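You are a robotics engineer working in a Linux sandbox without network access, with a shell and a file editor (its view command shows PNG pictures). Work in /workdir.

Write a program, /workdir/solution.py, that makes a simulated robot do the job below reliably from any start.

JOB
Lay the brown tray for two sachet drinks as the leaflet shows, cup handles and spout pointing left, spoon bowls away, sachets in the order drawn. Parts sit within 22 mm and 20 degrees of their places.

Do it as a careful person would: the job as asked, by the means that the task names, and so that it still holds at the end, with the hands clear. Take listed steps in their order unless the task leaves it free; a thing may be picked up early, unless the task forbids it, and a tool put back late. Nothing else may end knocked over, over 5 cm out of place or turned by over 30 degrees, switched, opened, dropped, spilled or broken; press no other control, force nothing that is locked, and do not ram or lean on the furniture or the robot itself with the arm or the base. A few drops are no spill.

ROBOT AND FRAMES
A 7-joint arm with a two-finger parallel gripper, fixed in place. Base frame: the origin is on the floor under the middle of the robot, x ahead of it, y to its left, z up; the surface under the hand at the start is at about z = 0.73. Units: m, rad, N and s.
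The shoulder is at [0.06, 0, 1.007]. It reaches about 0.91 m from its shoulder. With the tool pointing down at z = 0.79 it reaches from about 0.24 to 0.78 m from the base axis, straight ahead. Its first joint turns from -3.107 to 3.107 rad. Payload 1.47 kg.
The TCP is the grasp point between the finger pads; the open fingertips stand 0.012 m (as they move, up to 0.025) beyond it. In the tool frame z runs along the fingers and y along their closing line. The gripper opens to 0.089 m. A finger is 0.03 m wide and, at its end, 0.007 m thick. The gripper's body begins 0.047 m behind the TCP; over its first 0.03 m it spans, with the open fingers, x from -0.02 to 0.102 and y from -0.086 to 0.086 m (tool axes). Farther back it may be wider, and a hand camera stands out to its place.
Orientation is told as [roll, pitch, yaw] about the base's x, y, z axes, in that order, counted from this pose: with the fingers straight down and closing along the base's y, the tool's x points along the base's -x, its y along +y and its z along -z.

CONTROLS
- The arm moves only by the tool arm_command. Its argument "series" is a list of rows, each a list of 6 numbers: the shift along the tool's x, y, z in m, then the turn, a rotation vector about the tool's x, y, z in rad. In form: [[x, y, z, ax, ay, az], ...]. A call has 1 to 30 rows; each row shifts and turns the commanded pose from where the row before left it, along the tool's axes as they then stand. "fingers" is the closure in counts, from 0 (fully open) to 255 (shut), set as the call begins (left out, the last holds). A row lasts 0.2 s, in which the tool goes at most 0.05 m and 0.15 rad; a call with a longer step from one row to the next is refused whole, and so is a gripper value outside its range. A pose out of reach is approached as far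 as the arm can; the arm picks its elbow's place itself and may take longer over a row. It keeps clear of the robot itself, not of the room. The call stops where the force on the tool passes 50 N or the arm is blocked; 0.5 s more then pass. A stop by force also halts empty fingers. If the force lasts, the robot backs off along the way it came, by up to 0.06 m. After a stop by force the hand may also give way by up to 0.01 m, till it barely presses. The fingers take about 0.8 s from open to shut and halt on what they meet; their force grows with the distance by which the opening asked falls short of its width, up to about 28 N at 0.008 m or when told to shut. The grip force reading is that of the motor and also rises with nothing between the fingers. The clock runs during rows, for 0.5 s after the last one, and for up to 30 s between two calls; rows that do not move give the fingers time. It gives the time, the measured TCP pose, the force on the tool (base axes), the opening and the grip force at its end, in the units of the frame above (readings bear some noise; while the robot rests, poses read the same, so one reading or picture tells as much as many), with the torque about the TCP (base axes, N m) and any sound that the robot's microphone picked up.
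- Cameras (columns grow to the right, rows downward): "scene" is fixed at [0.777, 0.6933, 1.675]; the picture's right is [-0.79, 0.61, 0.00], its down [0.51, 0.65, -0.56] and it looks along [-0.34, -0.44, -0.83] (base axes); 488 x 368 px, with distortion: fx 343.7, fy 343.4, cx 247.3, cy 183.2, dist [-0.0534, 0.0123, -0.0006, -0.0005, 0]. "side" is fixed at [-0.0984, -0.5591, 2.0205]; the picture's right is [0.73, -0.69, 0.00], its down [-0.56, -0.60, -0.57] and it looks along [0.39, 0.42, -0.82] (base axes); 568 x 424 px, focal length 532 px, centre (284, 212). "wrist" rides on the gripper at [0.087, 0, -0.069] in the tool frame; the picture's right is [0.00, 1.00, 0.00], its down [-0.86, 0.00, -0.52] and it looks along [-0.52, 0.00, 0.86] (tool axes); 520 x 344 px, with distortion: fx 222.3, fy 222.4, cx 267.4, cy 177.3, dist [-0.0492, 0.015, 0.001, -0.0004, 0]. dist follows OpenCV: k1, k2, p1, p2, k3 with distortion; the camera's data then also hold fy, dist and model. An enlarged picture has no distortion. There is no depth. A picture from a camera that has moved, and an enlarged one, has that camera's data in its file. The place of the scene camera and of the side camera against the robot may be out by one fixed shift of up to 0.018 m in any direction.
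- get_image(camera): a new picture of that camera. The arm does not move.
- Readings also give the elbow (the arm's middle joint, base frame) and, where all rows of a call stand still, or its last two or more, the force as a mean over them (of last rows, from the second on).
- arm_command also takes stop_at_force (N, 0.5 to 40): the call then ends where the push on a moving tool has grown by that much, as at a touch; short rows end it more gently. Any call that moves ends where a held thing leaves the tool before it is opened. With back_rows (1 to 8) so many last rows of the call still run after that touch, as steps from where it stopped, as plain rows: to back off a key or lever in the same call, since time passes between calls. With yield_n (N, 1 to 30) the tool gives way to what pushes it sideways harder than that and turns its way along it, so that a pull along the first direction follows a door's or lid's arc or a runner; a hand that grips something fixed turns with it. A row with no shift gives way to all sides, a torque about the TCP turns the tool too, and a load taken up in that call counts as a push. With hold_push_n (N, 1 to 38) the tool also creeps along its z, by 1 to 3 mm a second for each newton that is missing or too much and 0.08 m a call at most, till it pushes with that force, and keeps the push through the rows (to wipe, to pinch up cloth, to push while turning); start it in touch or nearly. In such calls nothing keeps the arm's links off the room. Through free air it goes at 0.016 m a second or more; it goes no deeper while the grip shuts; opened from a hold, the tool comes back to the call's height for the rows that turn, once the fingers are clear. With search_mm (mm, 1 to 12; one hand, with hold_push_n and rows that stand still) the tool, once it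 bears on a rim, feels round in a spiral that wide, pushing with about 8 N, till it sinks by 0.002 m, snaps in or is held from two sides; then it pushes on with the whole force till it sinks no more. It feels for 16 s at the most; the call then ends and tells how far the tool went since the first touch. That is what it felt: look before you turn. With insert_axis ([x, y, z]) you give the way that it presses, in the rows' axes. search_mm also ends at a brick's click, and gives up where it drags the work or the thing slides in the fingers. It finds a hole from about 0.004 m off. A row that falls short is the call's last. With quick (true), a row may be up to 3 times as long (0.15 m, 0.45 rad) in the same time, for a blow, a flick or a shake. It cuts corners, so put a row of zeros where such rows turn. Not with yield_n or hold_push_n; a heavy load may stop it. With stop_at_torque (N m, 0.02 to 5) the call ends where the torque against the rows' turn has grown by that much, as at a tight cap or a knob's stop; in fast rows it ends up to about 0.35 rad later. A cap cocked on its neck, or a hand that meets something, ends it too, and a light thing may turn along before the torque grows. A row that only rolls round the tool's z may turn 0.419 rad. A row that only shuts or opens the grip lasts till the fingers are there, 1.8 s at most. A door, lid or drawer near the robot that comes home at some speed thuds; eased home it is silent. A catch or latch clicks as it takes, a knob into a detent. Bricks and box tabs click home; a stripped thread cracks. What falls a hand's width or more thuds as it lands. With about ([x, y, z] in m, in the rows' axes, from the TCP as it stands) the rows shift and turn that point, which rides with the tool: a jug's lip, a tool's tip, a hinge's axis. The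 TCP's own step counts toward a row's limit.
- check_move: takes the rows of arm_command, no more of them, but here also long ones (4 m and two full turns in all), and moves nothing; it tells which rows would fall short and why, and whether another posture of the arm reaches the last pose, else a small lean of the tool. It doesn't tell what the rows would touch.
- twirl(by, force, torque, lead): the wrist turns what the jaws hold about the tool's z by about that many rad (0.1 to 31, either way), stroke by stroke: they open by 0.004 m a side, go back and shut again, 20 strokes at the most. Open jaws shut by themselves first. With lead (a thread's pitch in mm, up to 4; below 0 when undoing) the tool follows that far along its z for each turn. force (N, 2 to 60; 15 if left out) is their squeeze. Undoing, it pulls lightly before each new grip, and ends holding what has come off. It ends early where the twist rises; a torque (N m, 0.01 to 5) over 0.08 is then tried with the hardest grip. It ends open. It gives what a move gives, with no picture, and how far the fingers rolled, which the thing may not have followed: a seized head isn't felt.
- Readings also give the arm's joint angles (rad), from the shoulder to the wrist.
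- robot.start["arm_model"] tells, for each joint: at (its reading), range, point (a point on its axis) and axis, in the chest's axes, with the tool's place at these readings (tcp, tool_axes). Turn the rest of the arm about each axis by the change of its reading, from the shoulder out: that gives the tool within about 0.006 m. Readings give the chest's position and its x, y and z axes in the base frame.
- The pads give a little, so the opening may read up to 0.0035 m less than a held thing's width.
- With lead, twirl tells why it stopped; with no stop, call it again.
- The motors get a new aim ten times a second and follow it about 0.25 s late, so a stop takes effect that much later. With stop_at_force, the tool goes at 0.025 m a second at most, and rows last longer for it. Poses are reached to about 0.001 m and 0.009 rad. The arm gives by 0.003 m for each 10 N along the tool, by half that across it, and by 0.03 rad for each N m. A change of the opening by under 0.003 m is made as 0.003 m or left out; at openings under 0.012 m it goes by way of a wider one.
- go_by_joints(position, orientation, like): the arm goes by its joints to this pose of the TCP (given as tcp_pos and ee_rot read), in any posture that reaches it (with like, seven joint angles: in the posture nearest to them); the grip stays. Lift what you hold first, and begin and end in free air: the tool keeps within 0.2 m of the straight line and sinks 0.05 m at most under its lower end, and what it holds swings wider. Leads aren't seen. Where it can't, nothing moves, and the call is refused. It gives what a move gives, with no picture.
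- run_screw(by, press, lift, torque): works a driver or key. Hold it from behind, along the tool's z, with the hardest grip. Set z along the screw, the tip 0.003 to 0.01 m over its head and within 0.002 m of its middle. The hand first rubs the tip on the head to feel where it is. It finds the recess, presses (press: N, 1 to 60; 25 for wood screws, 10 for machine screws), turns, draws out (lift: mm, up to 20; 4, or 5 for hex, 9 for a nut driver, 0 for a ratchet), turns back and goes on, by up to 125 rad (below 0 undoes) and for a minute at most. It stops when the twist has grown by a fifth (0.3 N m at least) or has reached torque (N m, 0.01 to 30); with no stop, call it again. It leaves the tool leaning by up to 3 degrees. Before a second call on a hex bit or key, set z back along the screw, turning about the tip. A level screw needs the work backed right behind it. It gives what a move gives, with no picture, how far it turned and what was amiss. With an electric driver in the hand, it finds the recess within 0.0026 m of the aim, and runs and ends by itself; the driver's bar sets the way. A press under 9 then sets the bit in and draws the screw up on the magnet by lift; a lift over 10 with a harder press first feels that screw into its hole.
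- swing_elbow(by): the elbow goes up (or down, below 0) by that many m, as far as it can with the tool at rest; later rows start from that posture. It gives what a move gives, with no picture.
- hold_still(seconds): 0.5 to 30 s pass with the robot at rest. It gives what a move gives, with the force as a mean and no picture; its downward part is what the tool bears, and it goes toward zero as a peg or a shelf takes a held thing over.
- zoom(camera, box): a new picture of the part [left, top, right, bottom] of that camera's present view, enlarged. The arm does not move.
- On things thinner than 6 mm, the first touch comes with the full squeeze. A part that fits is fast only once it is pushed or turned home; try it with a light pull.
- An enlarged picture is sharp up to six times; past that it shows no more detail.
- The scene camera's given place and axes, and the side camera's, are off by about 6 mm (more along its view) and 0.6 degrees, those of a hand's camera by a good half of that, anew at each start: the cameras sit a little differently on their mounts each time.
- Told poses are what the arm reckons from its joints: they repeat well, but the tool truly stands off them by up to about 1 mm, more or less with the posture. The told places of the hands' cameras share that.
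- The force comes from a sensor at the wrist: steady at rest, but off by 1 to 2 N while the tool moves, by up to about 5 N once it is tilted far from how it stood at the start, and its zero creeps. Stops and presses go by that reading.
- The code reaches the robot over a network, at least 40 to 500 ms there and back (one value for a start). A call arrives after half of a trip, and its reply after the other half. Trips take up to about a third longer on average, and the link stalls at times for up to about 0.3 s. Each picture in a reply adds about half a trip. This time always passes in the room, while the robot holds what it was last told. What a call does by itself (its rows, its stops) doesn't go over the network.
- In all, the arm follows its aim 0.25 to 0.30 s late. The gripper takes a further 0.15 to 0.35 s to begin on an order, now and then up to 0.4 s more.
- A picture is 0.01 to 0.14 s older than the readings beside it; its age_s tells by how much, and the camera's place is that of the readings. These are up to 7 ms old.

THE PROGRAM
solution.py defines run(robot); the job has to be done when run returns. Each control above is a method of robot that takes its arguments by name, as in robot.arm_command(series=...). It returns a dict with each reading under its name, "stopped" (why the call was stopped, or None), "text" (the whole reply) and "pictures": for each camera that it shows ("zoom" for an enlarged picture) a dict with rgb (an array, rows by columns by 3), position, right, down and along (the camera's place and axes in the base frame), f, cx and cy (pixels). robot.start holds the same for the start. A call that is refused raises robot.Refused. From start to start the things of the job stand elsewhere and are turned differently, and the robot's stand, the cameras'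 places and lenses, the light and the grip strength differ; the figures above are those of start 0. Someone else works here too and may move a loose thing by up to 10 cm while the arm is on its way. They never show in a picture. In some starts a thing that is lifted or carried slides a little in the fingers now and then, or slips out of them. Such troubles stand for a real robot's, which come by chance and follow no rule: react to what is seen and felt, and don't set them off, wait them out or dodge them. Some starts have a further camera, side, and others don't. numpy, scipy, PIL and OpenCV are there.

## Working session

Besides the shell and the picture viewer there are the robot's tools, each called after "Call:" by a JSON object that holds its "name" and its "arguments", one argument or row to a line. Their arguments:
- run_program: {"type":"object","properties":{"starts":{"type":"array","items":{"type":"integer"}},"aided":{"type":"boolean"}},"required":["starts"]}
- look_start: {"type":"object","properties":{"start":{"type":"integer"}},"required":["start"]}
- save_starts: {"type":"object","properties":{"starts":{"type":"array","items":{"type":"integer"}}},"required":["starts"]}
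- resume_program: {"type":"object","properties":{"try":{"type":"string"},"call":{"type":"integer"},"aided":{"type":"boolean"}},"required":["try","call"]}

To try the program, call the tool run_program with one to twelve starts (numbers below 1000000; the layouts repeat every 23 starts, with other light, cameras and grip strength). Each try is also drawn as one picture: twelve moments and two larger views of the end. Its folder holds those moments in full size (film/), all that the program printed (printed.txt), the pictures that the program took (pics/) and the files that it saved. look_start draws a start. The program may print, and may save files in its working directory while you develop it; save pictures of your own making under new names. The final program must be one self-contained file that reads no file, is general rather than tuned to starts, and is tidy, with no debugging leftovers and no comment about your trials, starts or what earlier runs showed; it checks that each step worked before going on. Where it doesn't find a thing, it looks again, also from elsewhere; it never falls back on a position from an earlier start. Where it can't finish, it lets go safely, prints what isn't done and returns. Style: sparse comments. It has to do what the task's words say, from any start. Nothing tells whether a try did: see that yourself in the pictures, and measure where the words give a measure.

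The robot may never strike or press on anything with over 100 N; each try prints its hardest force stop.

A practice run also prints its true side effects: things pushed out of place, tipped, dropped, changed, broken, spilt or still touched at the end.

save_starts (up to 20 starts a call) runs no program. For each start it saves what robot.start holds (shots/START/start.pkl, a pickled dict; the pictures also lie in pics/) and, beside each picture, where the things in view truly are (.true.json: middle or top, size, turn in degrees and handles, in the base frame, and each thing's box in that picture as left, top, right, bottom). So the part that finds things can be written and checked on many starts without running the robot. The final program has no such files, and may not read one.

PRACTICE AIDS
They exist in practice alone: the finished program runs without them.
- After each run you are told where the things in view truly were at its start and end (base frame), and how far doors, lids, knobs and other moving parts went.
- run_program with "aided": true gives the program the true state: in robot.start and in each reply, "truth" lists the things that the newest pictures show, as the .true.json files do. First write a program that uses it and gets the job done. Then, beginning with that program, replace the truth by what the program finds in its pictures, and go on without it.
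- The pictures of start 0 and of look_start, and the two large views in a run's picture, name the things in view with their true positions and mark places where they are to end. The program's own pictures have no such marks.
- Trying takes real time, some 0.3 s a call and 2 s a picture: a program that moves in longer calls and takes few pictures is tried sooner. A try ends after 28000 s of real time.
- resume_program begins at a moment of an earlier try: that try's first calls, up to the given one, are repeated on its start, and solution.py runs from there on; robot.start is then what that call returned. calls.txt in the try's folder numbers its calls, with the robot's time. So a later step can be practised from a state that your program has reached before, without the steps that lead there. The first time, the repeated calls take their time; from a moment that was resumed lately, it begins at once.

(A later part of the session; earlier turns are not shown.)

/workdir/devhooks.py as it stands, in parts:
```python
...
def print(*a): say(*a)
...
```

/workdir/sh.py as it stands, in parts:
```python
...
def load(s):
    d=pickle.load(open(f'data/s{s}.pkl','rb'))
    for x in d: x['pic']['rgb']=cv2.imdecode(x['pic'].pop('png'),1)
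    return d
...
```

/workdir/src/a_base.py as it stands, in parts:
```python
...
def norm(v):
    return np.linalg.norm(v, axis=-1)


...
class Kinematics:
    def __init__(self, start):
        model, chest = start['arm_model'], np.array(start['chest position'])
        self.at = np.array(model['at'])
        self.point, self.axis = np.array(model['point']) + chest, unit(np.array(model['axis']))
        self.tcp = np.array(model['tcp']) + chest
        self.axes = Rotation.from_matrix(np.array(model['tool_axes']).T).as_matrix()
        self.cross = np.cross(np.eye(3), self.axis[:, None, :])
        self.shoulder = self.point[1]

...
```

Call:
{"name": "run_program", "arguments": {
  "starts": [800,801,802,803,804,805,806,807,808,809,810,811]
}}

```text
start 800: the program ran to its end; ended at 829 s after 526 calls; force stops 0; side effects: none; picture: runs/054_start800/film.png
truly, at the start (base frame, m): serving tray middle [0.47, 0.09, 0.74], turned -90.0 degrees; saucer middle [0.379, 0.413, 0.739], turned -91.0 degrees; cup middle [0.557, 0.395, 0.76], turned -22.0 degrees; spoon middle [0.536, 0.55, 0.809], turned -150.0 degrees; saucer middle [0.349, -0.247, 0.739], turned -83.0 degrees; cup middle [0.529, -0.214, 0.76], turned 25.0 degrees; spoon middle [0.536, 0.571, 0.809], turned 147.0 degrees; sachet rack middle [0.519, -0.35, 0.746], turned -12.0 degrees; orange sachet middle [0.696, -0.225, 0.775], turned -90.0 degrees; lemon sachet middle [0.632, -0.225, 0.775], turned -90.0 degrees; berry sachet middle [0.664, -0.225, 0.775], turned -90.0 degrees; hot water pot middle [0.738, 0.464, 0.776], turned -160.0 degrees; pot lid middle [0.345, 0.57, 0.744], turned -93.0 degrees; sugar bowl middle [0.658, -0.346, 0.757], turned -78.0 degrees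; sugar lid middle [0.375, -0.389, 0.743], turned -157.0 degrees
truly, at the end (base frame, m): serving tray middle [0.47, 0.09, 0.74], turned -90.0 degrees; saucer middle [0.412, 0.231, 0.744], turned 105.0 degrees; cup middle [0.418, 0.247, 0.77], turned 86.0 degrees; spoon middle [0.429, -0.08, 0.742], turned -3.0 degrees; saucer middle [0.412, 0.021, 0.744], turned -53.0 degrees; cup middle [0.414, 0.029, 0.77], turned 88.0 degrees; spoon middle [0.425, 0.12, 0.742], turned 5.0 degrees; sachet rack middle [0.559, 0.234, 0.751], turned 1.0 degrees; orange sachet middle [0.56, 0.267, 0.78], turned 0.0 degrees; lemon sachet middle [0.559, 0.235, 0.78], turned 1.0 degrees; berry sachet middle [0.56, 0.204, 0.78], turned 1.0 degrees; hot water pot middle [0.56, 0.04, 0.781], turned -89.0 degrees; pot lid middle [0.56, 0.042, 0.834], turned -155.0 degrees; sugar bowl middle [0.568, -0.082, 0.762], turned -49.0 degrees; sugar lid middle [0.569, -0.082, 0.797], turned -127.0 degrees; leaflet middle [0.736, 0.09, 0.863], turned -88.0 degrees
truly, parts that move: light switch rocker turns from -7 (shut) to 7 (open) degrees: 7 at the start, 7 to 7 on the way, 7 at the end
The tray is laid.

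start 801: the program ran to its end; ended at 914 s after 537 calls; force stops 0; side effects: none; picture: runs/054_start801/film.png
truly, at the start (base frame, m): serving tray middle [0.42, -0.16, 0.74], turned -90.0 degrees; saucer middle [0.304, 0.325, 0.739], turned 179.0 degrees; cup middle [0.479, 0.145, 0.76], turned -25.0 degrees; spoon middle [0.467, 0.265, 0.809], turned -157.0 degrees; saucer middle [0.277, -0.511, 0.739], turned -22.0 degrees; cup middle [0.479, -0.464, 0.76], turned 25.0 degrees; spoon middle [0.469, 0.285, 0.809], turned 140.0 degrees; sachet rack middle [0.465, -0.603, 0.746], turned -86.0 degrees; orange sachet middle [0.646, -0.475, 0.775], turned -90.0 degrees; lemon sachet middle [0.582, -0.475, 0.775], turned -90.0 degrees; berry sachet middle [0.614, -0.475, 0.775], turned -90.0 degrees; hot water pot middle [0.672, 0.234, 0.776], turned 138.0 degrees; pot lid middle [0.556, 0.402, 0.743], turned -83.0 degrees; sugar bowl middle [0.639, -0.557, 0.757], turned -88.0 degrees; sugar lid middle [0.295, -0.666, 0.743], turned -86.0 degrees; leaflet middle [0.747, -0.134, 0.863], turned -98.0 degrees
truly, at the end (base frame, m): serving tray middle [0.42, -0.16, 0.74], turned -90.0 degrees; saucer middle [0.362, -0.025, 0.744], turned 133.0 degrees; cup middle [0.365, -0.009, 0.77], turned 90.0 degrees; spoon middle [0.378, -0.329, 0.742], turned -1.0 degrees; saucer middle [0.359, -0.231, 0.744], turned 98.0 degrees; cup middle [0.359, -0.223, 0.77], turned 90.0 degrees; spoon middle [0.375, -0.121, 0.742], turned 1.0 degrees; sachet rack middle [0.504, -0.019, 0.751], turned -1.0 degrees; orange sachet middle [0.505, 0.013, 0.78], turned 179.0 degrees; lemon sachet middle [0.504, -0.02, 0.78], turned -1.0 degrees; berry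 sachet middle [0.504, -0.052, 0.78], turned -1.0 degrees; hot water pot middle [0.509, -0.21, 0.781], turned -90.0 degrees; pot lid middle [0.509, -0.206, 0.834], turned -84.0 degrees; sugar bowl middle [0.516, -0.333, 0.762], turned -73.0 degrees; sugar lid middle [0.515, -0.333, 0.797], turned -41.0 degrees; leaflet middle [0.747, -0.134, 0.863], turned -98.0 degrees
truly, parts that move: light switch rocker turns from -7 (shut) to 7 (open) degrees: 7 at the start, 7 to 7 on the way, 7 at the end
pot lid: it has been moved
The tray is laid.

start 802: the program ran to its end; ended at 912 s after 539 calls; force stops 0; side effects: none; picture: runs/054_start802/film.png
truly, at the start (base frame, m): serving tray middle [0.42, 0.04, 0.74], turned -90.0 degrees; saucer middle [0.302, 0.365, 0.739], turned -86.0 degrees; cup middle [0.487, 0.35, 0.76], turned -21.0 degrees; spoon middle [0.487, 0.493, 0.809], turned -168.0 degrees; saucer middle [0.281, -0.329, 0.739], turned -170.0 degrees; cup middle [0.453, -0.266, 0.76], turned 12.0 degrees; spoon middle [0.492, 0.513, 0.809], turned 130.0 degrees; sachet rack middle [0.531, -0.426, 0.746], turned -111.0 degrees; orange sachet middle [0.646, -0.275, 0.775], turned -90.0 degrees; lemon sachet middle [0.582, -0.275, 0.775], turned -90.0 degrees; berry sachet middle [0.614, -0.275, 0.775], turned -90.0 degrees; hot water pot middle [0.665, 0.379, 0.776], turned -66.0 degrees; pot lid middle [0.345, 0.514, 0.744], turned -76.0 degrees; sugar bowl middle [0.65, -0.429, 0.757], turned -173.0 degrees; sugar lid middle [0.366, -0.48, 0.743], turned 59.0 degrees; spoon pot middle [0.503, 0.5, 0.78], turned -102.0 degrees
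truly, at the end (base frame, m): serving tray middle [0.42, 0.04, 0.74], turned -90.0 degrees; saucer middle [0.36, 0.176, 0.744], turned 168.0 degrees; cup middle [0.363, 0.191, 0.77], turned 91.0 degrees; spoon middle [0.379, -0.135, 0.742], turned 0.0 degrees; saucer middle [0.361, -0.033, 0.744], turned -169.0 degrees; cup middle [0.363, -0.022, 0.77], turned 91.0 degrees; spoon middle [0.375, 0.072, 0.742], turned 2.0 degrees; sachet rack middle [0.501, 0.185, 0.751], turned 1.0 degrees; orange sachet middle [0.502, 0.217, 0.78], turned 0.0 degrees; lemon sachet middle [0.502, 0.185, 0.78], turned 1.0 degrees; berry sachet middle [0.502, 0.154, 0.78], turned 2.0 degrees; hot water pot middle [0.509, -0.008, 0.781], turned -89.0 degrees; pot lid middle [0.51, -0.002, 0.834], turned -136.0 degrees; sugar bowl middle [0.516, -0.132, 0.762], turned -163.0 degrees; sugar lid middle [0.516, -0.131, 0.797], turned 104.0 degrees; leaflet middle [0.739, 0.008, 0.863], turned -101.0 degrees
sugar bowl: it has been moved
The tray is laid.

start 803: the program ran to its end; ended at 893 s after 549 calls; force stops 0; side effects: none; picture: runs/054_start803/film.png
truly, at the start (base frame, m): serving tray middle [0.47, -0.06, 0.74], turned -90.0 degrees; saucer middle [0.359, 0.271, 0.739], turned -94.0 degrees; cup middle [0.568, 0.248, 0.76], turned -21.0 degrees; spoon middle [0.529, 0.39, 0.809], turned -159.0 degrees; saucer middle [0.362, -0.444, 0.739], turned -93.0 degrees; cup middle [0.529, -0.364, 0.76], turned 25.0 degrees; spoon middle [0.532, 0.411, 0.809], turned 139.0 degrees; sachet rack middle [0.493, -0.581, 0.746], turned 88.0 degrees; orange sachet middle [0.696, -0.375, 0.775], turned -90.0 degrees; lemon sachet middle [0.632, -0.375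, 0.775], turned -90.0 degrees; berry sachet middle [0.664, -0.375, 0.775], turned -90.0 degrees; hot water pot middle [0.783, 0.29, 0.776], turned -71.0 degrees; pot lid middle [0.392, 0.45, 0.743], turned -150.0 degrees; sugar bowl middle [0.578, -0.492, 0.757], turned 87.0 degrees; sugar lid middle [0.33, -0.581, 0.743], turned -112.0 degrees; spoon pot middle [0.544, 0.399, 0.78], turned -93.0 degrees
truly, at the end (base frame, m): serving tray middle [0.47, -0.06, 0.74], turned -90.0 degrees; saucer middle [0.408, 0.078, 0.744], turned 177.0 degrees; cup middle [0.409, 0.093, 0.77], turned 93.0 degrees; spoon middle [0.427, -0.231, 0.742], turned -2.0 degrees; saucer middle [0.411, -0.127, 0.744], turned 11.0 degrees; cup middle [0.413, -0.118, 0.77], turned 91.0 degrees; spoon middle [0.424, -0.022, 0.742], turned -1.0 degrees; sachet rack middle [0.549, 0.087, 0.751], turned 180.0 degrees; orange sachet middle [0.55, 0.118, 0.78], turned -1.0 degrees; lemon sachet middle [0.551, 0.088, 0.78], turned 0.0 degrees; berry sachet middle [0.55, 0.054, 0.78], turned 1.0 degrees; hot water pot middle [0.556, -0.107, 0.781], turned -89.0 degrees; pot lid middle [0.556, -0.102, 0.834], turned 135.0 degrees; sugar bowl middle [0.565, -0.229, 0.762], turned 102.0 degrees; sugar lid middle [0.566, -0.229, 0.797], turned -84.0 degrees; spoon pot middle [0.544, 0.404, 0.78], turned -87.0 degrees
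truly, parts that move: light switch rocker turns from -7 (shut) to 7 (open) degrees: 7 at the start, 7 to 7 on the way, 7 at the end
left spoon: it slipped in the fingers
The tray is laid.

start 804: the program ran to its end; ended at 1059 s after 528 calls; force stops 0; side effects: none; picture: runs/054_start804/film.png
truly, at the start (base frame, m): serving tray middle [0.42, -0.01, 0.74], turned -90.0 degrees; saucer middle [0.289, 0.337, 0.739], turned -70.0 degrees; cup middle [0.516, 0.301, 0.76], turned -34.0 degrees; spoon middle [0.466, 0.453, 0.809], turned -139.0 degrees; saucer middle [0.292, -0.332, 0.739], turned 176.0 degrees; cup middle [0.479, -0.314, 0.76], turned 25.0 degrees; spoon middle [0.462, 0.474, 0.809], turned 159.0 degrees; sachet rack middle [0.407, -0.487, 0.746], turned -76.0 degrees; orange sachet middle [0.646, -0.325, 0.775], turned -90.0 degrees; lemon sachet middle [0.582, -0.325, 0.775], turned -90.0 degrees; berry sachet middle [0.614, -0.325, 0.775], turned -90.0 degrees; hot water pot middle [0.679, 0.286, 0.776], turned -129.0 degrees; pot lid middle [0.303, 0.495, 0.743], turned -78.0 degrees; sugar bowl middle [0.619, -0.425, 0.757], turned -72.0 degrees; sugar lid middle [0.53, -0.475, 0.743], turned -167.0 degrees; spoon pot middle [0.478, 0.467, 0.78], turned -73.0 degrees
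truly, at the end (base frame, m): serving tray middle [0.42, -0.01, 0.74], turned -90.0 degrees; saucer middle [0.36, 0.128, 0.744], turned -159.0 degrees; cup middle [0.364, 0.143, 0.77], turned 90.0 degrees; spoon middle [0.376, -0.185, 0.742], turned 0.0 degrees; saucer middle [0.359, -0.08, 0.744], turned -123.0 degrees; cup middle [0.361, -0.069, 0.77], turned 90.0 degrees; spoon middle [0.373, 0.025, 0.742], turned 1.0 degrees; sachet rack middle [0.503, 0.134, 0.751], turned 0.0 degrees; orange sachet middle [0.504, 0.167, 0.78], turned 0.0 degrees; lemon sachet middle [0.503, 0.133, 0.78], turned 0.0 degrees; berry sachet middle [0.503, 0.101, 0.78], turned 0.0 degrees; hot water pot middle [0.508, -0.056, 0.781], turned -91.0 degrees; pot lid middle [0.508, -0.051, 0.834], turned -138.0 degrees; sugar bowl middle [0.517, -0.18, 0.762], turned -41.0 degrees; sugar lid middle [0.517, -0.179, 0.797], turned -138.0 degrees; spoon pot middle [0.477, 0.467, 0.78], turned -73.0 degrees
truly, parts that move: light switch rocker turns from -7 (shut) to 7 (open) degrees: 7 at the start, 7 to 7 on the way, 7 at the end
The tray is laid.

start 805: the program ran to its end; ended at 930 s after 525 calls; force stops 0; side effects: none; picture: runs/054_start805/film.png
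truly, at the start (base frame, m): serving tray middle [0.47, 0.04, 0.74], turned -90.0 degrees; saucer middle [0.362, 0.399, 0.739], turned -95.0 degrees; cup middle [0.543, 0.352, 0.76], turned 5.0 degrees; spoon middle [0.515, 0.509, 0.809], turned -130.0 degrees; saucer middle [0.353, -0.289, 0.739], turned -86.0 degrees; cup middle [0.529, -0.264, 0.76], turned 25.0 degrees; spoon middle [0.508, 0.529, 0.809], turned 167.0 degrees; sachet rack middle [0.506, -0.427, 0.746], turned -169.0 degrees; orange sachet middle [0.696, -0.275, 0.775], turned -90.0 degrees; lemon sachet middle [0.632, -0.275, 0.775], turned -90.0 degrees; berry sachet middle [0.664, -0.275, 0.775], turned -90.0 degrees; hot water pot middle [0.715, 0.337, 0.776], turned 107.0 degrees; pot lid middle [0.737, 0.477, 0.743], turned 37.0 degrees; sugar bowl middle [0.614, -0.463, 0.757], turned 21.0 degrees; sugar lid middle [0.389, -0.449, 0.743], turned 19.0 degrees; leaflet middle [0.774, 0.009, 0.863], turned -98.0 degrees
truly, at the end (base frame, m): serving tray middle [0.47, 0.04, 0.74], turned -90.0 degrees; saucer middle [0.407, 0.176, 0.744], turned 158.0 degrees; cup middle [0.41, 0.19, 0.77], turned 91.0 degrees; spoon middle [0.426, -0.136, 0.742], turned -1.0 degrees; saucer middle [0.41, -0.032, 0.744], turned -12.0 degrees; cup middle [0.411, -0.024, 0.77], turned 89.0 degrees; spoon middle [0.424, 0.075, 0.742], turned -1.0 degrees; sachet rack middle [0.549, 0.181, 0.751], turned -1.0 degrees; orange sachet middle [0.55, 0.213, 0.78], turned -2.0 degrees; lemon sachet middle [0.549, 0.18, 0.78], turned -1.0 degrees; berry sachet middle [0.549, 0.15, 0.78], turned 0.0 degrees; hot water pot middle [0.557, -0.011, 0.781], turned -91.0 degrees; pot lid middle [0.557, -0.009,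 0.834], turned 22.0 degrees; sugar bowl middle [0.565, -0.132, 0.762], turned 51.0 degrees; sugar lid middle [0.565, -0.132, 0.797], turned 64.0 degrees; spoon pot middle [0.524, 0.525, 0.78], turned -64.0 degrees
The tray is laid.

start 806: the program ran to its end; ended at 989 s after 541 calls; force stops 0; side effects: none; picture: runs/054_start806/film.png
truly, at the start (base frame, m): serving tray middle [0.432, -0.024, 0.74], turned -88.0 degrees; saucer middle [0.285, 0.407, 0.739], turned 108.0 degrees; cup middle [0.5, 0.303, 0.76], turned 4.0 degrees; spoon middle [0.481, 0.416, 0.809], turned -162.0 degrees; saucer middle [0.298, -0.363, 0.739], turned -92.0 degrees; cup middle [0.483, -0.348, 0.76], turned -6.0 degrees; spoon middle [0.484, 0.437, 0.809], turned 136.0 degrees; sachet rack middle [0.447, -0.507, 0.746], turned 159.0 degrees; orange sachet middle [0.646, -0.325, 0.775], turned -90.0 degrees; lemon sachet middle [0.582, -0.325, 0.775], turned -90.0 degrees; berry sachet middle [0.614, -0.325, 0.775], turned -90.0 degrees; hot water pot middle [0.68, 0.373, 0.776], turned -38.0 degrees; pot lid middle [0.4, 0.558, 0.743], turned -106.0 degrees; sugar bowl middle [0.647, -0.427, 0.757], turned -111.0 degrees; sugar lid middle [0.312, -0.534, 0.743], turned -50.0 degrees; leaflet middle [0.728, -0.049, 0.863], turned -97.0 degrees
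truly, at the end (base frame, m): serving tray middle [0.432, -0.023, 0.74], turned -88.0 degrees; saucer middle [0.364, 0.113, 0.744], turned -11.0 degrees; cup middle [0.368, 0.126, 0.77], turned 91.0 degrees; spoon middle [0.394, -0.197, 0.742], turned 1.0 degrees; saucer middle [0.372, -0.093, 0.744], turned 0.0 degrees; cup middle [0.374, -0.084, 0.77], turned 93.0 degrees; spoon middle [0.386, 0.011, 0.742], turned 2.0 degrees; sachet rack middle [0.506, 0.126, 0.751], turned -178.0 degrees; orange sachet middle [0.506, 0.157, 0.78], turned 1.0 degrees; lemon sachet middle [0.506, 0.128, 0.78], turned 2.0 degrees; berry sachet middle [0.508, 0.095, 0.78], turned 3.0 degrees; hot water pot middle [0.522, -0.067, 0.781], turned -88.0 degrees; pot lid middle [0.521, -0.062, 0.834], turned -180.0 degrees; sugar bowl middle [0.532, -0.19, 0.762], turned -95.0 degrees; sugar lid middle [0.532, -0.189, 0.797], turned -17.0 degrees; spoon pot middle [0.495, 0.425, 0.78], turned -97.0 degrees
right saucer: it has been moved
The tray is laid.

start 807: the program ran to its end; ended at 2097 s after 1098 calls; force stops 0; side effects: none; picture: runs/054_start807/film.png
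truly, at the start (base frame, m): serving tray middle [0.42, 0.09, 0.74], turned -90.0 degrees; saucer middle [0.301, 0.438, 0.739], turned -87.0 degrees; cup middle [0.508, 0.396, 0.76], turned 2.0 degrees; spoon middle [0.455, 0.515, 0.809], turned -156.0 degrees; saucer middle [0.281, -0.259, 0.739], turned -90.0 degrees; cup middle [0.466, -0.239, 0.76], turned 20.0 degrees; spoon middle [0.457, 0.536, 0.809], turned 142.0 degrees; sachet rack middle [0.441, -0.397, 0.746], turned 147.0 degrees; orange sachet middle [0.646, -0.225, 0.775], turned -90.0 degrees; lemon sachet middle [0.582, -0.225, 0.775], turned -90.0 degrees; berry sachet middle [0.614, -0.225, 0.775], turned -90.0 degrees; hot water pot middle [0.646, 0.481, 0.776], turned -88.0 degrees; pot lid middle [0.401, 0.649, 0.743], turned 45.0 degrees; sugar bowl middle [0.559, -0.397, 0.757], turned -178.0 degrees; sugar lid middle [0.301, -0.396, 0.743], turned -174.0 degrees; spoon pot middle [0.47, 0.525, 0.78], turned -90.0 degrees
truly, at the end (base frame, m): serving tray middle [0.42, 0.09, 0.74], turned -90.0 degrees; saucer middle [0.356, 0.229, 0.744], turned 155.0 degrees; cup middle [0.359, 0.243, 0.77], turned 89.0 degrees; spoon middle [0.378, -0.081, 0.742], turned -1.0 degrees; saucer middle [0.359, 0.024, 0.744], turned 28.0 degrees; cup middle [0.36, 0.034, 0.77], turned 91.0 degrees; spoon middle [0.375, 0.128, 0.742], turned 0.0 degrees; sachet rack middle [0.497, 0.233, 0.751], turned -180.0 degrees; orange sachet middle [0.497, 0.266, 0.78], turned 0.0 degrees; lemon sachet middle [0.497, 0.232, 0.78], turned 0.0 degrees; berry sachet middle [0.497, 0.2, 0.78], turned 2.0 degrees; hot water pot middle [0.727, 0.41, 0.765], turned -54.0 degrees; pot lid middle [0.401, 0.649, 0.743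], turned 45.0 degrees; sugar bowl middle [0.515, -0.083, 0.762], turned -148.0 degrees; sugar lid middle [0.516, -0.083, 0.797], turned -131.0 degrees; spoon pot middle [0.469, 0.531, 0.78], turned -83.0 degrees
truly, parts that move: light switch rocker turns from -7 (shut) to 7 (open) degrees: 7 at the start, 7 to 7 on the way, 7 at the end
pot: it slipped in the fingers
pot: the pot is nowhere to be seen
pot: the pot is nowhere to be seen
pot: the pot is nowhere to be seen
pot: the pot is nowhere to be seen
pot: the pot is nowhere to be seen
pot: the pot is nowhere to be seen
pot: the pot is nowhere to be seen
pot: the pot is nowhere to be seen
pot: the pot is nowhere to be seen
pot: the pot is nowhere to be seen
pot: the pot is nowhere to be seen
Not finished: not laid: pot, pot lid

start 808: the program ran to its end; ended at 885 s after 521 calls; force stops 0; side effects: none; picture: runs/054_start808/film.png
truly, at the start (base frame, m): serving tray middle [0.47, -0.01, 0.74], turned -90.0 degrees; saucer middle [0.351, 0.325, 0.739], turned -96.0 degrees; cup middle [0.529, 0.295, 0.76], turned -25.0 degrees; spoon middle [0.537, 0.426, 0.809], turned -178.0 degrees; saucer middle [0.342, -0.399, 0.739], turned 107.0 degrees; cup middle [0.529, -0.314, 0.76], turned 25.0 degrees; spoon middle [0.546, 0.445, 0.809], turned 120.0 degrees; sachet rack middle [0.817, -0.324, 0.746], turned 76.0 degrees; orange sachet middle [0.696, -0.325, 0.775], turned -90.0 degrees; lemon sachet middle [0.632, -0.325, 0.775], turned -90.0 degrees; berry sachet middle [0.664, -0.325, 0.775], turned -90.0 degrees; hot water pot middle [0.756, 0.365, 0.776], turned -30.0 degrees; pot lid middle [0.327, 0.491, 0.744], turned -109.0 degrees; sugar bowl middle [0.556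, -0.504, 0.757], turned -61.0 degrees; sugar lid middle [0.426, -0.567, 0.743], turned 137.0 degrees
truly, at the end (base frame, m): serving tray middle [0.47, -0.01, 0.74], turned -90.0 degrees; saucer middle [0.41, 0.128, 0.744], turned 157.0 degrees; cup middle [0.415, 0.144, 0.77], turned 89.0 degrees; spoon middle [0.428, -0.184, 0.742], turned -1.0 degrees; saucer middle [0.409, -0.078, 0.744], turned -164.0 degrees; cup middle [0.411, -0.068, 0.77], turned 88.0 degrees; spoon middle [0.427, 0.023, 0.742], turned 3.0 degrees; sachet rack middle [0.55, 0.134, 0.751], turned 179.0 degrees; orange sachet middle [0.551, 0.164, 0.78], turned -1.0 degrees; lemon sachet middle [0.551, 0.133, 0.78], turned 0.0 degrees; berry sachet middle [0.55, 0.103, 0.78], turned 0.0 degrees; hot water pot middle [0.557, -0.056, 0.781], turned -90.0 degrees; pot lid middle [0.558, -0.051, 0.834], turned -169.0 degrees; sugar bowl middle [0.566, -0.18, 0.762], turned -31.0 degrees; sugar lid middle [0.566, -0.179, 0.797], turned -177.0 degrees; spoon pot middle [0.555, 0.43, 0.78], turned -112.0 degrees
truly, parts that move: light switch rocker turns from -7 (shut) to 7 (open) degrees: 7 at the start, 7 to 7 on the way, 7 at the end
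The tray is laid.

start 809: the program ran to its end; ended at 895 s after 541 calls; force stops 0; side effects: none; picture: runs/054_start809/film.png
truly, at the start (base frame, m): serving tray middle [0.455, -0.069, 0.74], turned -88.0 degrees; saucer middle [0.303, 0.314, 0.739], turned -101.0 degrees; cup middle [0.476, 0.242, 0.76], turned -18.0 degrees; spoon middle [0.48, 0.369, 0.809], turned -158.0 degrees; saucer middle [0.291, -0.44, 0.739], turned -101.0 degrees; cup middle [0.451, -0.395, 0.76], turned 77.0 degrees; spoon middle [0.482, 0.39, 0.809], turned 139.0 degrees; sachet rack middle [0.56, -0.532, 0.746], turned -171.0 degrees; orange sachet middle [0.646, -0.375, 0.775], turned -90.0 degrees; lemon sachet middle [0.582, -0.375, 0.775], turned -90.0 degrees; berry sachet middle [0.614, -0.375, 0.775], turned -90.0 degrees; hot water pot middle [0.65, 0.363, 0.776], turned 150.0 degrees; pot lid middle [0.284, 0.511, 0.743], turned 62.0 degrees; sugar bowl middle [0.665, -0.505, 0.757], turned -66.0 degrees; sugar lid middle [0.308, -0.593, 0.743], turned -54.0 degrees; spoon pot middle [0.495, 0.379, 0.78], turned -93.0 degrees
truly, at the end (base frame, m): serving tray middle [0.455, -0.069, 0.74], turned -88.0 degrees; saucer middle [0.392, 0.068, 0.744], turned -160.0 degrees; cup middle [0.395, 0.086, 0.77], turned 92.0 degrees; spoon middle [0.421, -0.241, 0.742], turned 0.0 degrees; saucer middle [0.398, -0.139, 0.744], turned 7.0 degrees; cup middle [0.395, -0.127, 0.77], turned 93.0 degrees; spoon middle [0.409, -0.034, 0.742], turned 2.0 degrees; sachet rack middle [0.534, 0.084, 0.751], turned -177.0 degrees; orange sachet middle [0.533, 0.114, 0.78], turned 3.0 degrees; lemon sachet middle [0.534, 0.082, 0.78], turned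 3.0 degrees; berry sachet middle [0.536, 0.053, 0.78], turned 3.0 degrees; hot water pot middle [0.546, -0.111, 0.781], turned -88.0 degrees; pot lid middle [0.545, -0.105, 0.838], turned -10.0 degrees; sugar bowl middle [0.558, -0.234, 0.762], turned -64.0 degrees; sugar lid middle [0.559, -0.233, 0.797], turned -21.0 degrees; spoon pot middle [0.495, 0.379, 0.78], turned -93.0 degrees
truly, parts that move: light switch rocker turns from -7 (shut) to 7 (open) degrees: 7 at the start, 7 to 7 on the way, 7 at the end
rack: the fingers met something
The tray is laid.

start 810: the program ran to its end; ended at 901 s after 548 calls; force stops 0; side effects: none; picture: runs/054_start810/film.png
truly, at the start (base frame, m): serving tray middle [0.47, -0.06, 0.74], turned -90.0 degrees; saucer middle [0.346, 0.3, 0.739], turned -95.0 degrees; cup middle [0.548, 0.249, 0.76], turned -20.0 degrees; spoon middle [0.507, 0.392, 0.809], turned -161.0 degrees; saucer middle [0.353, -0.399, 0.739], turned -96.0 degrees; cup middle [0.532, -0.372, 0.76], turned 29.0 degrees; spoon middle [0.511, 0.413, 0.809], turned 137.0 degrees; sachet rack middle [0.46, -0.547, 0.746], turned -104.0 degrees; orange sachet middle [0.696, -0.375, 0.775], turned -90.0 degrees; lemon sachet middle [0.632, -0.375, 0.775], turned -90.0 degrees; berry sachet middle [0.664, -0.375, 0.775], turned -90.0 degrees; hot water pot middle [0.714, 0.255, 0.776], turned -7.0 degrees; pot lid middle [0.642, 0.436, 0.744], turned -63.0 degrees; sugar bowl middle [0.741, -0.486, 0.757], turned -54.0 degrees; sugar lid middle [0.323, -0.573, 0.743], turned -18.0 degrees
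truly, at the end (base frame, m): serving tray middle [0.47, -0.06, 0.74], turned -90.0 degrees; saucer middle [0.408, 0.076, 0.744], turned -171.0 degrees; cup middle [0.414, 0.091, 0.77], turned 87.0 degrees; spoon middle [0.428, -0.236, 0.742], turned 0.0 degrees; saucer middle [0.408, -0.13, 0.744], turned -5.0 degrees; cup middle [0.41, -0.121, 0.77], turned 91.0 degrees; spoon middle [0.427, -0.026, 0.742], turned 0.0 degrees; sachet rack middle [0.549, 0.083, 0.751], turned -1.0 degrees; orange sachet middle [0.55, 0.114, 0.78], turned -2.0 degrees; lemon sachet middle [0.55, 0.082, 0.78], turned -1.0 degrees; berry sachet middle [0.55, 0.052, 0.78], turned -1.0 degrees; hot water pot middle [0.559, -0.109, 0.781], turned -89.0 degrees; pot lid middle [0.559, -0.105, 0.834], turned -108.0 degrees; sugar bowl middle [0.565, -0.23, 0.762], turned -70.0 degrees; sugar lid middle [0.565, -0.229, 0.797], turned 12.0 degrees; spoon pot middle [0.523, 0.401, 0.78], turned -95.0 degrees
rack: it slipped in the fingers
The tray is laid.

start 811: the program ran to its end; ended at 913 s after 524 calls; force stops 0; side effects: none; picture: runs/054_start811/film.png
truly, at the start (base frame, m): serving tray middle [0.42, 0.09, 0.74], turned -90.0 degrees; saucer middle [0.311, 0.425, 0.739], turned -95.0 degrees; cup middle [0.479, 0.394, 0.76], turned -25.0 degrees; spoon middle [0.49, 0.516, 0.809], turned -157.0 degrees; saucer middle [0.304, -0.235, 0.739], turned -99.0 degrees; cup middle [0.479, -0.214, 0.76], turned 25.0 degrees; spoon middle [0.492, 0.537, 0.809], turned 140.0 degrees; sachet rack middle [0.456, -0.369, 0.746], turned 14.0 degrees; orange sachet middle [0.646, -0.225, 0.775], turned -90.0 degrees; lemon sachet middle [0.582, -0.225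, 0.775], turned -90.0 degrees; berry sachet middle [0.614, -0.225, 0.775], turned -90.0 degrees; hot water pot middle [0.696, 0.487, 0.776], turned -141.0 degrees; pot lid middle [0.309, 0.569, 0.744], turned -130.0 degrees; sugar bowl middle [0.688, -0.33, 0.757], turned 142.0 degrees; sugar lid middle [0.292, -0.415, 0.743], turned 128.0 degrees
truly, at the end (base frame, m): serving tray middle [0.42, 0.09, 0.74], turned -90.0 degrees; saucer middle [0.357, 0.226, 0.744], turned 100.0 degrees; cup middle [0.356, 0.238, 0.77], turned 91.0 degrees; spoon middle [0.376, -0.086, 0.742], turned -1.0 degrees; saucer middle [0.361, 0.018, 0.744], turned -54.0 degrees; cup middle [0.362, 0.029, 0.77], turned 90.0 degrees; spoon middle [0.376, 0.131, 0.742], turned 0.0 degrees; sachet rack middle [0.497, 0.233, 0.751], turned 180.0 degrees; orange sachet middle [0.497, 0.266, 0.78], turned -1.0 degrees; lemon sachet middle [0.497, 0.235, 0.78], turned 0.0 degrees; berry sachet middle [0.497, 0.202, 0.78], turned 1.0 degrees; hot water pot middle [0.507, 0.039, 0.781], turned -89.0 degrees; pot lid middle [0.507, 0.043, 0.834], turned 170.0 degrees; sugar bowl middle [0.517, -0.083, 0.762], turned 162.0 degrees; sugar lid middle [0.517, -0.082, 0.797], turned 173.0 degrees; leaflet middle [0.707, 0.123, 0.863], turned -84.0 degrees
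truly, parts that move: light switch rocker turns from -7 (shut) to 7 (open) degrees: 7 at the start, 7 to 7 on the way, 7 at the end
The tray is laid.
```

View /workdir/runs/054_start807/film.png

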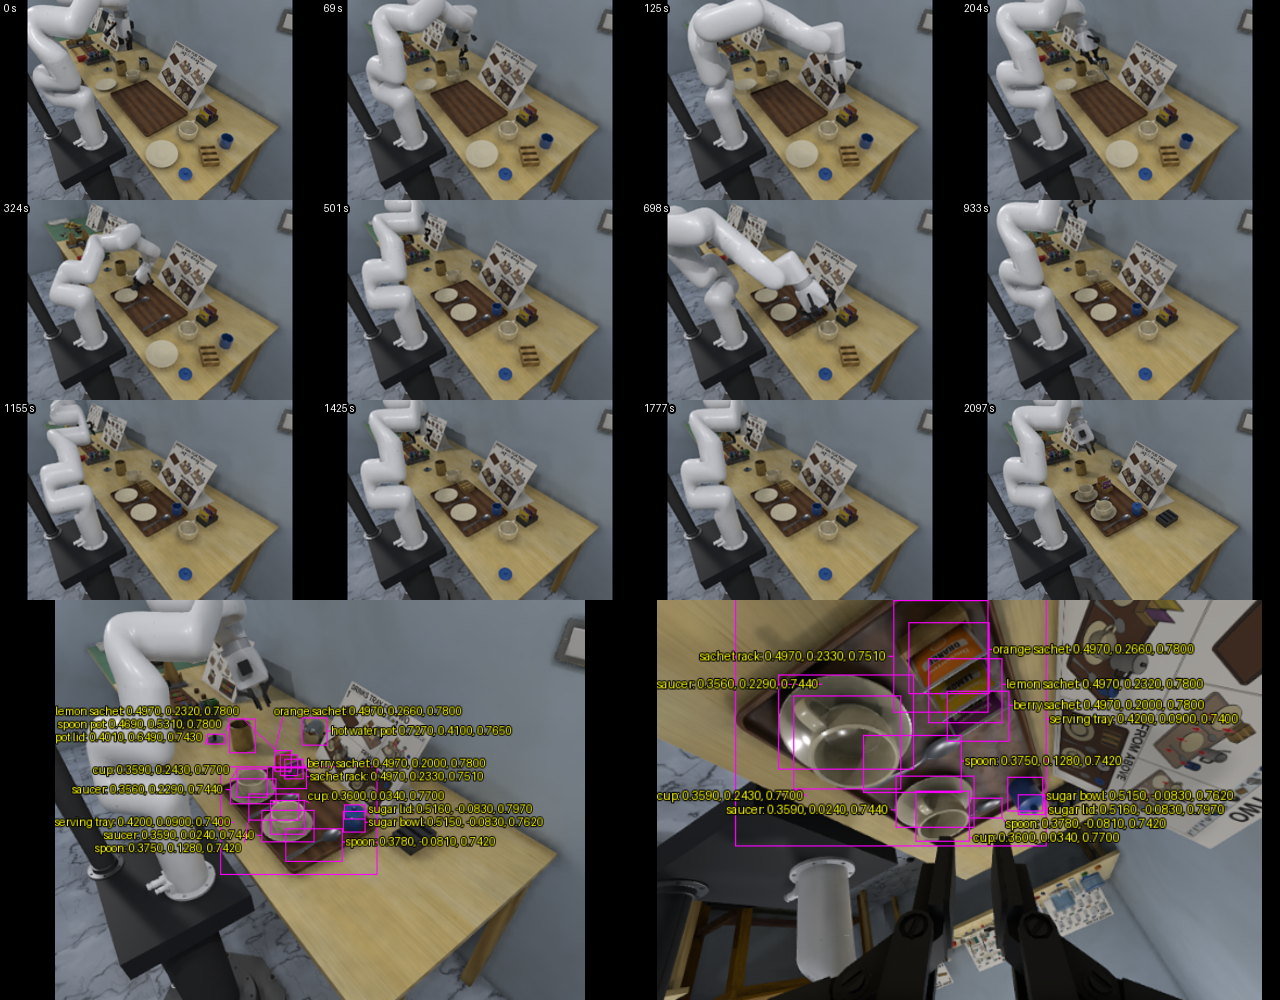

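View /workdir/runs/054_start809/film.png

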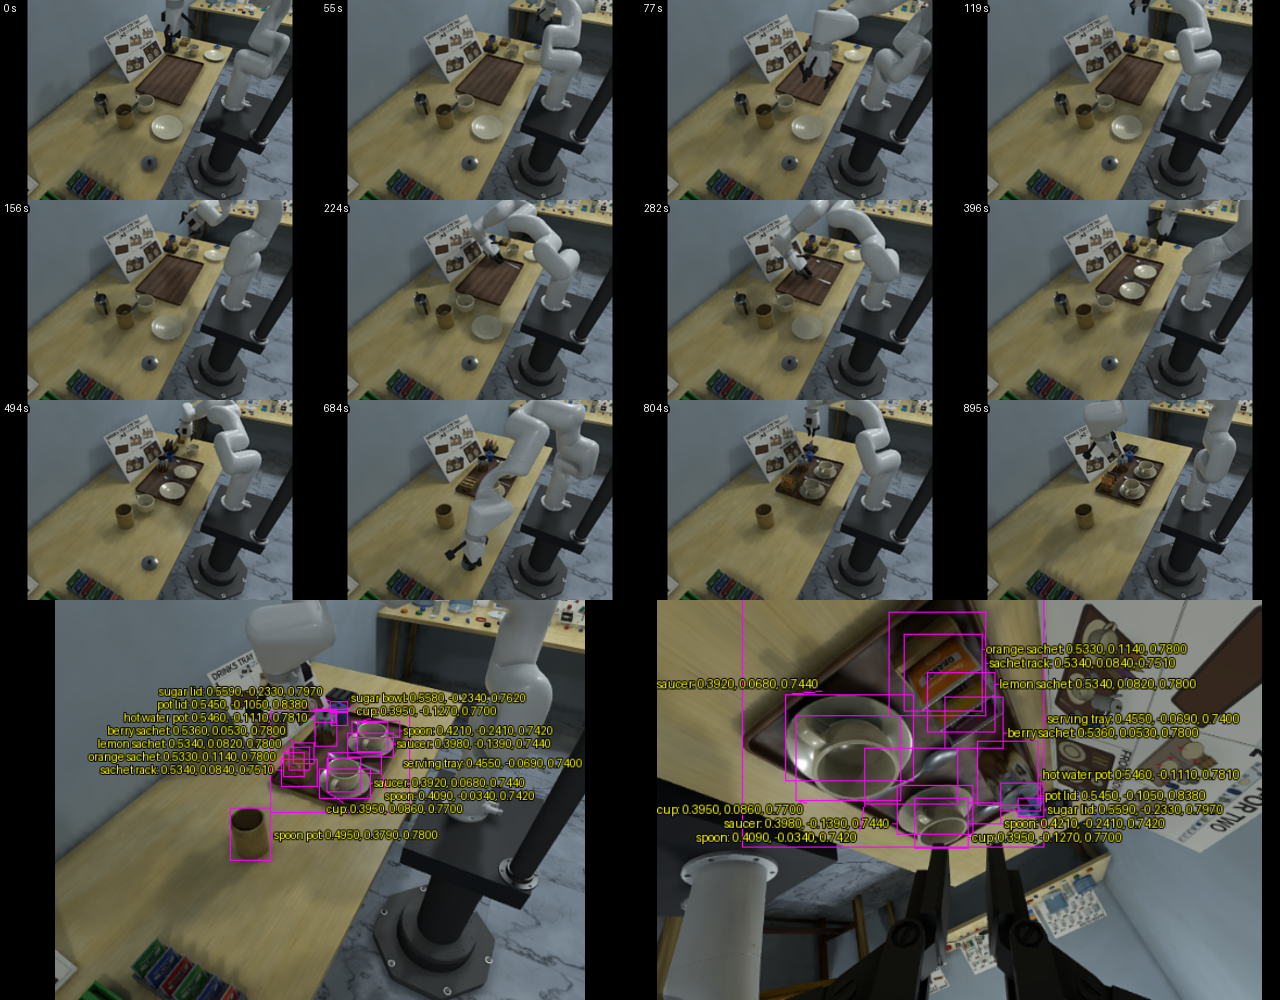

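```bash
cd /workdir && ls runs/054_start809/pics | tail -60 | tr '\n' ' '; echo; tail -5 runs/054_start809/calls.txt; cat src/c_looks.py; sed -n 1,60p src/b_shapes.py
```

```text
532_zoom.json 532_zoom.png 534_zoom.json 534_zoom.png 536_zoom.json 536_zoom.png 538_zoom.json 538_zoom.png 540_zoom.json 540_zoom.png 542_zoom.json 542_zoom.png 545_zoom.json 545_zoom.png 547_zoom.json 547_zoom.png 549_zoom.json 549_zoom.png 551_zoom.json 551_zoom.png 553_zoom.json 553_zoom.png 555_zoom.json 555_zoom.png 557_zoom.json 557_zoom.png 559_zoom.json 559_zoom.png 561_zoom.json 561_zoom.png 563_zoom.json 563_zoom.png 565_zoom.json 565_zoom.png 567_zoom.json 567_zoom.png 569_zoom.json 569_zoom.png 571_zoom.json 571_zoom.png 573_zoom.json 573_zoom.png 575_zoom.json 575_zoom.png 577_zoom.json 577_zoom.png 579_zoom.json 579_zoom.png 581_zoom.json 581_zoom.png 583_zoom.json 583_zoom.png 585_zoom.json 585_zoom.png 587_zoom.json 587_zoom.png 590_zoom.json 590_zoom.png 592_zoom.json 592_zoom.png 
537 891.2 s zoom
538 893.0 s go_by_joints
539 893.1 s zoom
540 894.6 s go_by_joints
541 894.7 s zoom


# Looks: what the camera should see. A colour is (log green, log blue/green, log red/green), less that of the table.

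def edges(points, normals, contrast, signed=True, drop=0):
    """Rows of edge tests: a point in mm, the way out of the thing, and weights for the colour step into it.

    Where the wall below an edge has the thing's own colour and faces the camera, the outline lies `drop` mm lower.
    """
    points = np.array(points, float)
    rest = np.tile([*contrast, signed, drop / 1000], (len(points), 1))
    return np.hstack([points / 1000, np.broadcast_to(unit(np.array(normals, float)), points.shape), rest])


def circle(radius, z, n=8):
    return radius * heading(around(n) + 0.1) + z * UP


def ring(radius, z, contrast, n=32, **options):
    return edges(circle(radius, z, n), circle(1, 0, n), contrast, **options)


def sides(start, end, n, across, contrast, **options):
    """A straight edge and its mirror image across the axis `across`."""
    points = np.linspace(start, end, n)
    return np.vstack([edges(points, across, contrast, **options),
                      edges(points * (1 - 2 * across), -across, contrast, **options)])


def oblong(x, y, z, n, contrast, **options):
    return np.vstack([sides((x, -0.85 * y, z), (x, 0.85 * y, z), n, X, contrast, **options),
                      sides((-0.85 * x, y, z), (0.85 * x, y, z), n, Y, contrast, **options)])


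def panel(x, bottom, top, n, contrast):
    """The outline of an upright oblong."""
    return np.vstack([sides((x, 0, bottom + 3), (x, 0, top - 3), n, X, contrast),
                      edges(np.linspace((3 - x, 0, top), (x - 3, 0, top), n), UP, contrast),
                      edges(np.linspace((3 - x, 0, bottom), (x - 3, 0, bottom), n), -UP, contrast)])


def patches(points, colour):
    """Rows of colour tests: a point in mm, the colour expected there and its spread."""
    return np.hstack([np.array(points) / 1000, np.tile(np.ravel(colour), (len(points), 1))])


# Shapes: what the hand must keep clear of

@dataclass
class Solid:
    middle: np.ndarray
    half: np.ndarray
    round: bool = False
    lean: float = 0.0

    def distance(self, points):
        v = points @ turn(self.lean * Y) - self.middle
        d = np.abs(v) - self.half
        if self.round:
            d = np.stack([norm(v[..., :2]) - self.half[0], d[..., 2]], axis=-1)
        return norm(np.maximum(d, 0)) + np.minimum(d.max(axis=-1), 0)

    def balls(self, pad=0.0):
        """Rows of x, y, z, radius that fill the solid."""
        r = self.half.min()
        steps = [np.linspace(r - h, h - r, min(5, int(np.ceil(h / r - 0.01)))) for h in self.half]
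        return np.array([[*(self.middle + at), r + pad] for at in itertools.product(*steps)])


def block(*sides, **options):
    """A box from its sides in mm; a single number stands for minus to plus that much."""
    ends = np.array([s if isinstance(s, tuple) else (-s, s) for s in sides]) / 1000
    return Solid(ends.mean(axis=1), (ends[:, 1] - ends[:, 0]) / 2, **options)


def drum(radius, bottom, top):
    return block(radius, radius, (bottom, top), round=True)


FINGERTIP = np.vstack([block(15, (0, 7), (-18, 0)).balls(), block(15, (0, 12), (-40, -18)).balls()])
FINGER = np.vstack([block(15, (0, 20), (-60, -40)).balls(0.002), block(15, (8, 34), (-78, -54)).balls(0.002)])
KNUCKLE = block(15, (31, 57), (-64, -38)).balls(0.002)
PALM = np.vstack([s.balls(0.004) for s in (
    block(22, 54, (-100, -47)), block(37, 54, (-170, -96)), block(45, 45, (-300, -170)),
    block((72, 113), 17, (-100, -60)), block((30, 95), 17, (-145, -100)), block((-56, -20), 20, (-140, -85)))])
TIPS = 2 * len(FINGERTIP)


def hand(width):
    """Balls that cover the hand in the tool's frame, those of the fingertips first."""
    shift = [0, width / 2, tip_reach(width), 0]
    moving = FINGERTIP + shift, FINGER + shift, KNUCKLE + [0, 0.33 * width, -0.28 * width, 0]
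    return np.vstack([balls * [1, side, 1, 1] for balls in moving for side in (1, -1)] + [PALM])


def posed(balls, p, R):
    """The balls at each of many poses."""
    centres = balls[..., :3] @ R.transpose(0, 2, 1) + p[:, None]
    return np.concatenate([centres, np.broadcast_to(balls[..., 3:], centres[..., :1].shape)], axis=-1)


def clearance(balls, things, held=None):
    """For each set of balls, the gap to the table and the things; the fingertips may touch the grip of `held`."""
    centres, radii = balls[..., :3], balls[..., 3]
```

```bash
cd /workdir && python3 - <<'E'
import glob,json,numpy as np,cv2
def near(run,pt,maxd=0.04):
    out=[]
    for f in sorted(glob.glob(f'runs/{run}/pics/*_zoom.json'),key=lambda f:int(f.split('/')[-1].split('_')[0])):
        j=json.load(open(f)); j=j.get('camera',j)
        p=np.array(j['position']);R=np.column_stack([j[k] for k in('right','down','along')]);v=(np.array(pt)-p)@R
        im=cv2.imread(f[:-4]+'png'); 
        if v[2]<=0: continue
        u=v[:2]/v[2]*j['f']+[j['cx'],j['cy']]
        if np.linalg.norm(u-np.array(im.shape[1::-1])/2)*v[2]/j['f']<maxd and v[2]<0.45: out.append((f,im,u,j['f']/v[2]))
    return out
rows=[]
for run,pt,r,sel in (('054_start809',(0.545,-0.105,0.838),0.06,slice(-6,None)),('054_start807',(0.727,0.41,0.765),0.11,slice(0,6))):
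    o=near(run,pt,0.03 if '809' in run else 0.09); print([x[0][-14:] for x in o])
    if '807' in run: o=[x for x in o if int(x[0].split('/')[-1].split('_')[0])>280]
    ims=[]
    for f,im,u,s in o[sel]:
        M=np.array([[1,0,0],[0,1,0]],float)*(210/(r*s)); M[:,2]=210-M[0,0]*u
        c=cv2.warpAffine(im,M,(420,420),flags=cv2.INTER_CUBIC); cv2.putText(c,f[-14:],(5,20),0,0.6,(0,255,255),1); ims.append(c)
    while len(ims)<6: ims.append(np.zeros((420,420,3),np.uint8))
    rows+= [np.hstack(ims[:3]),np.hstack(ims[3:])]
cv2.imwrite('v_a.png',np.vstack(rows[:2])); cv2.imwrite('v_b.png',np.vstack(rows[2:]))
E
```

```text
['/312_zoom.json', '/314_zoom.json', '/435_zoom.json', '/437_zoom.json', '/456_zoom.json', '/458_zoom.json', '/557_zoom.json', '/559_zoom.json', '/577_zoom.json', '/579_zoom.json']
['/293_zoom.json', '/361_zoom.json', '/363_zoom.json', '/397_zoom.json', '/399_zoom.json', '/416_zoom.json', '/418_zoom.json', '/481_zoom.json', '/483_zoom.json', '/500_zoom.json', '/502_zoom.json', '/558_zoom.json', '/560_zoom.json', '/598_zoom.json', '/600_zoom.json', '/620_zoom.json', '/622_zoom.json', '/674_zoom.json', '/676_zoom.json', '/789_zoom.json', '/791_zoom.json', '/847_zoom.json', '/849_zoom.json', '/908_zoom.json', '/910_zoom.json']
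```

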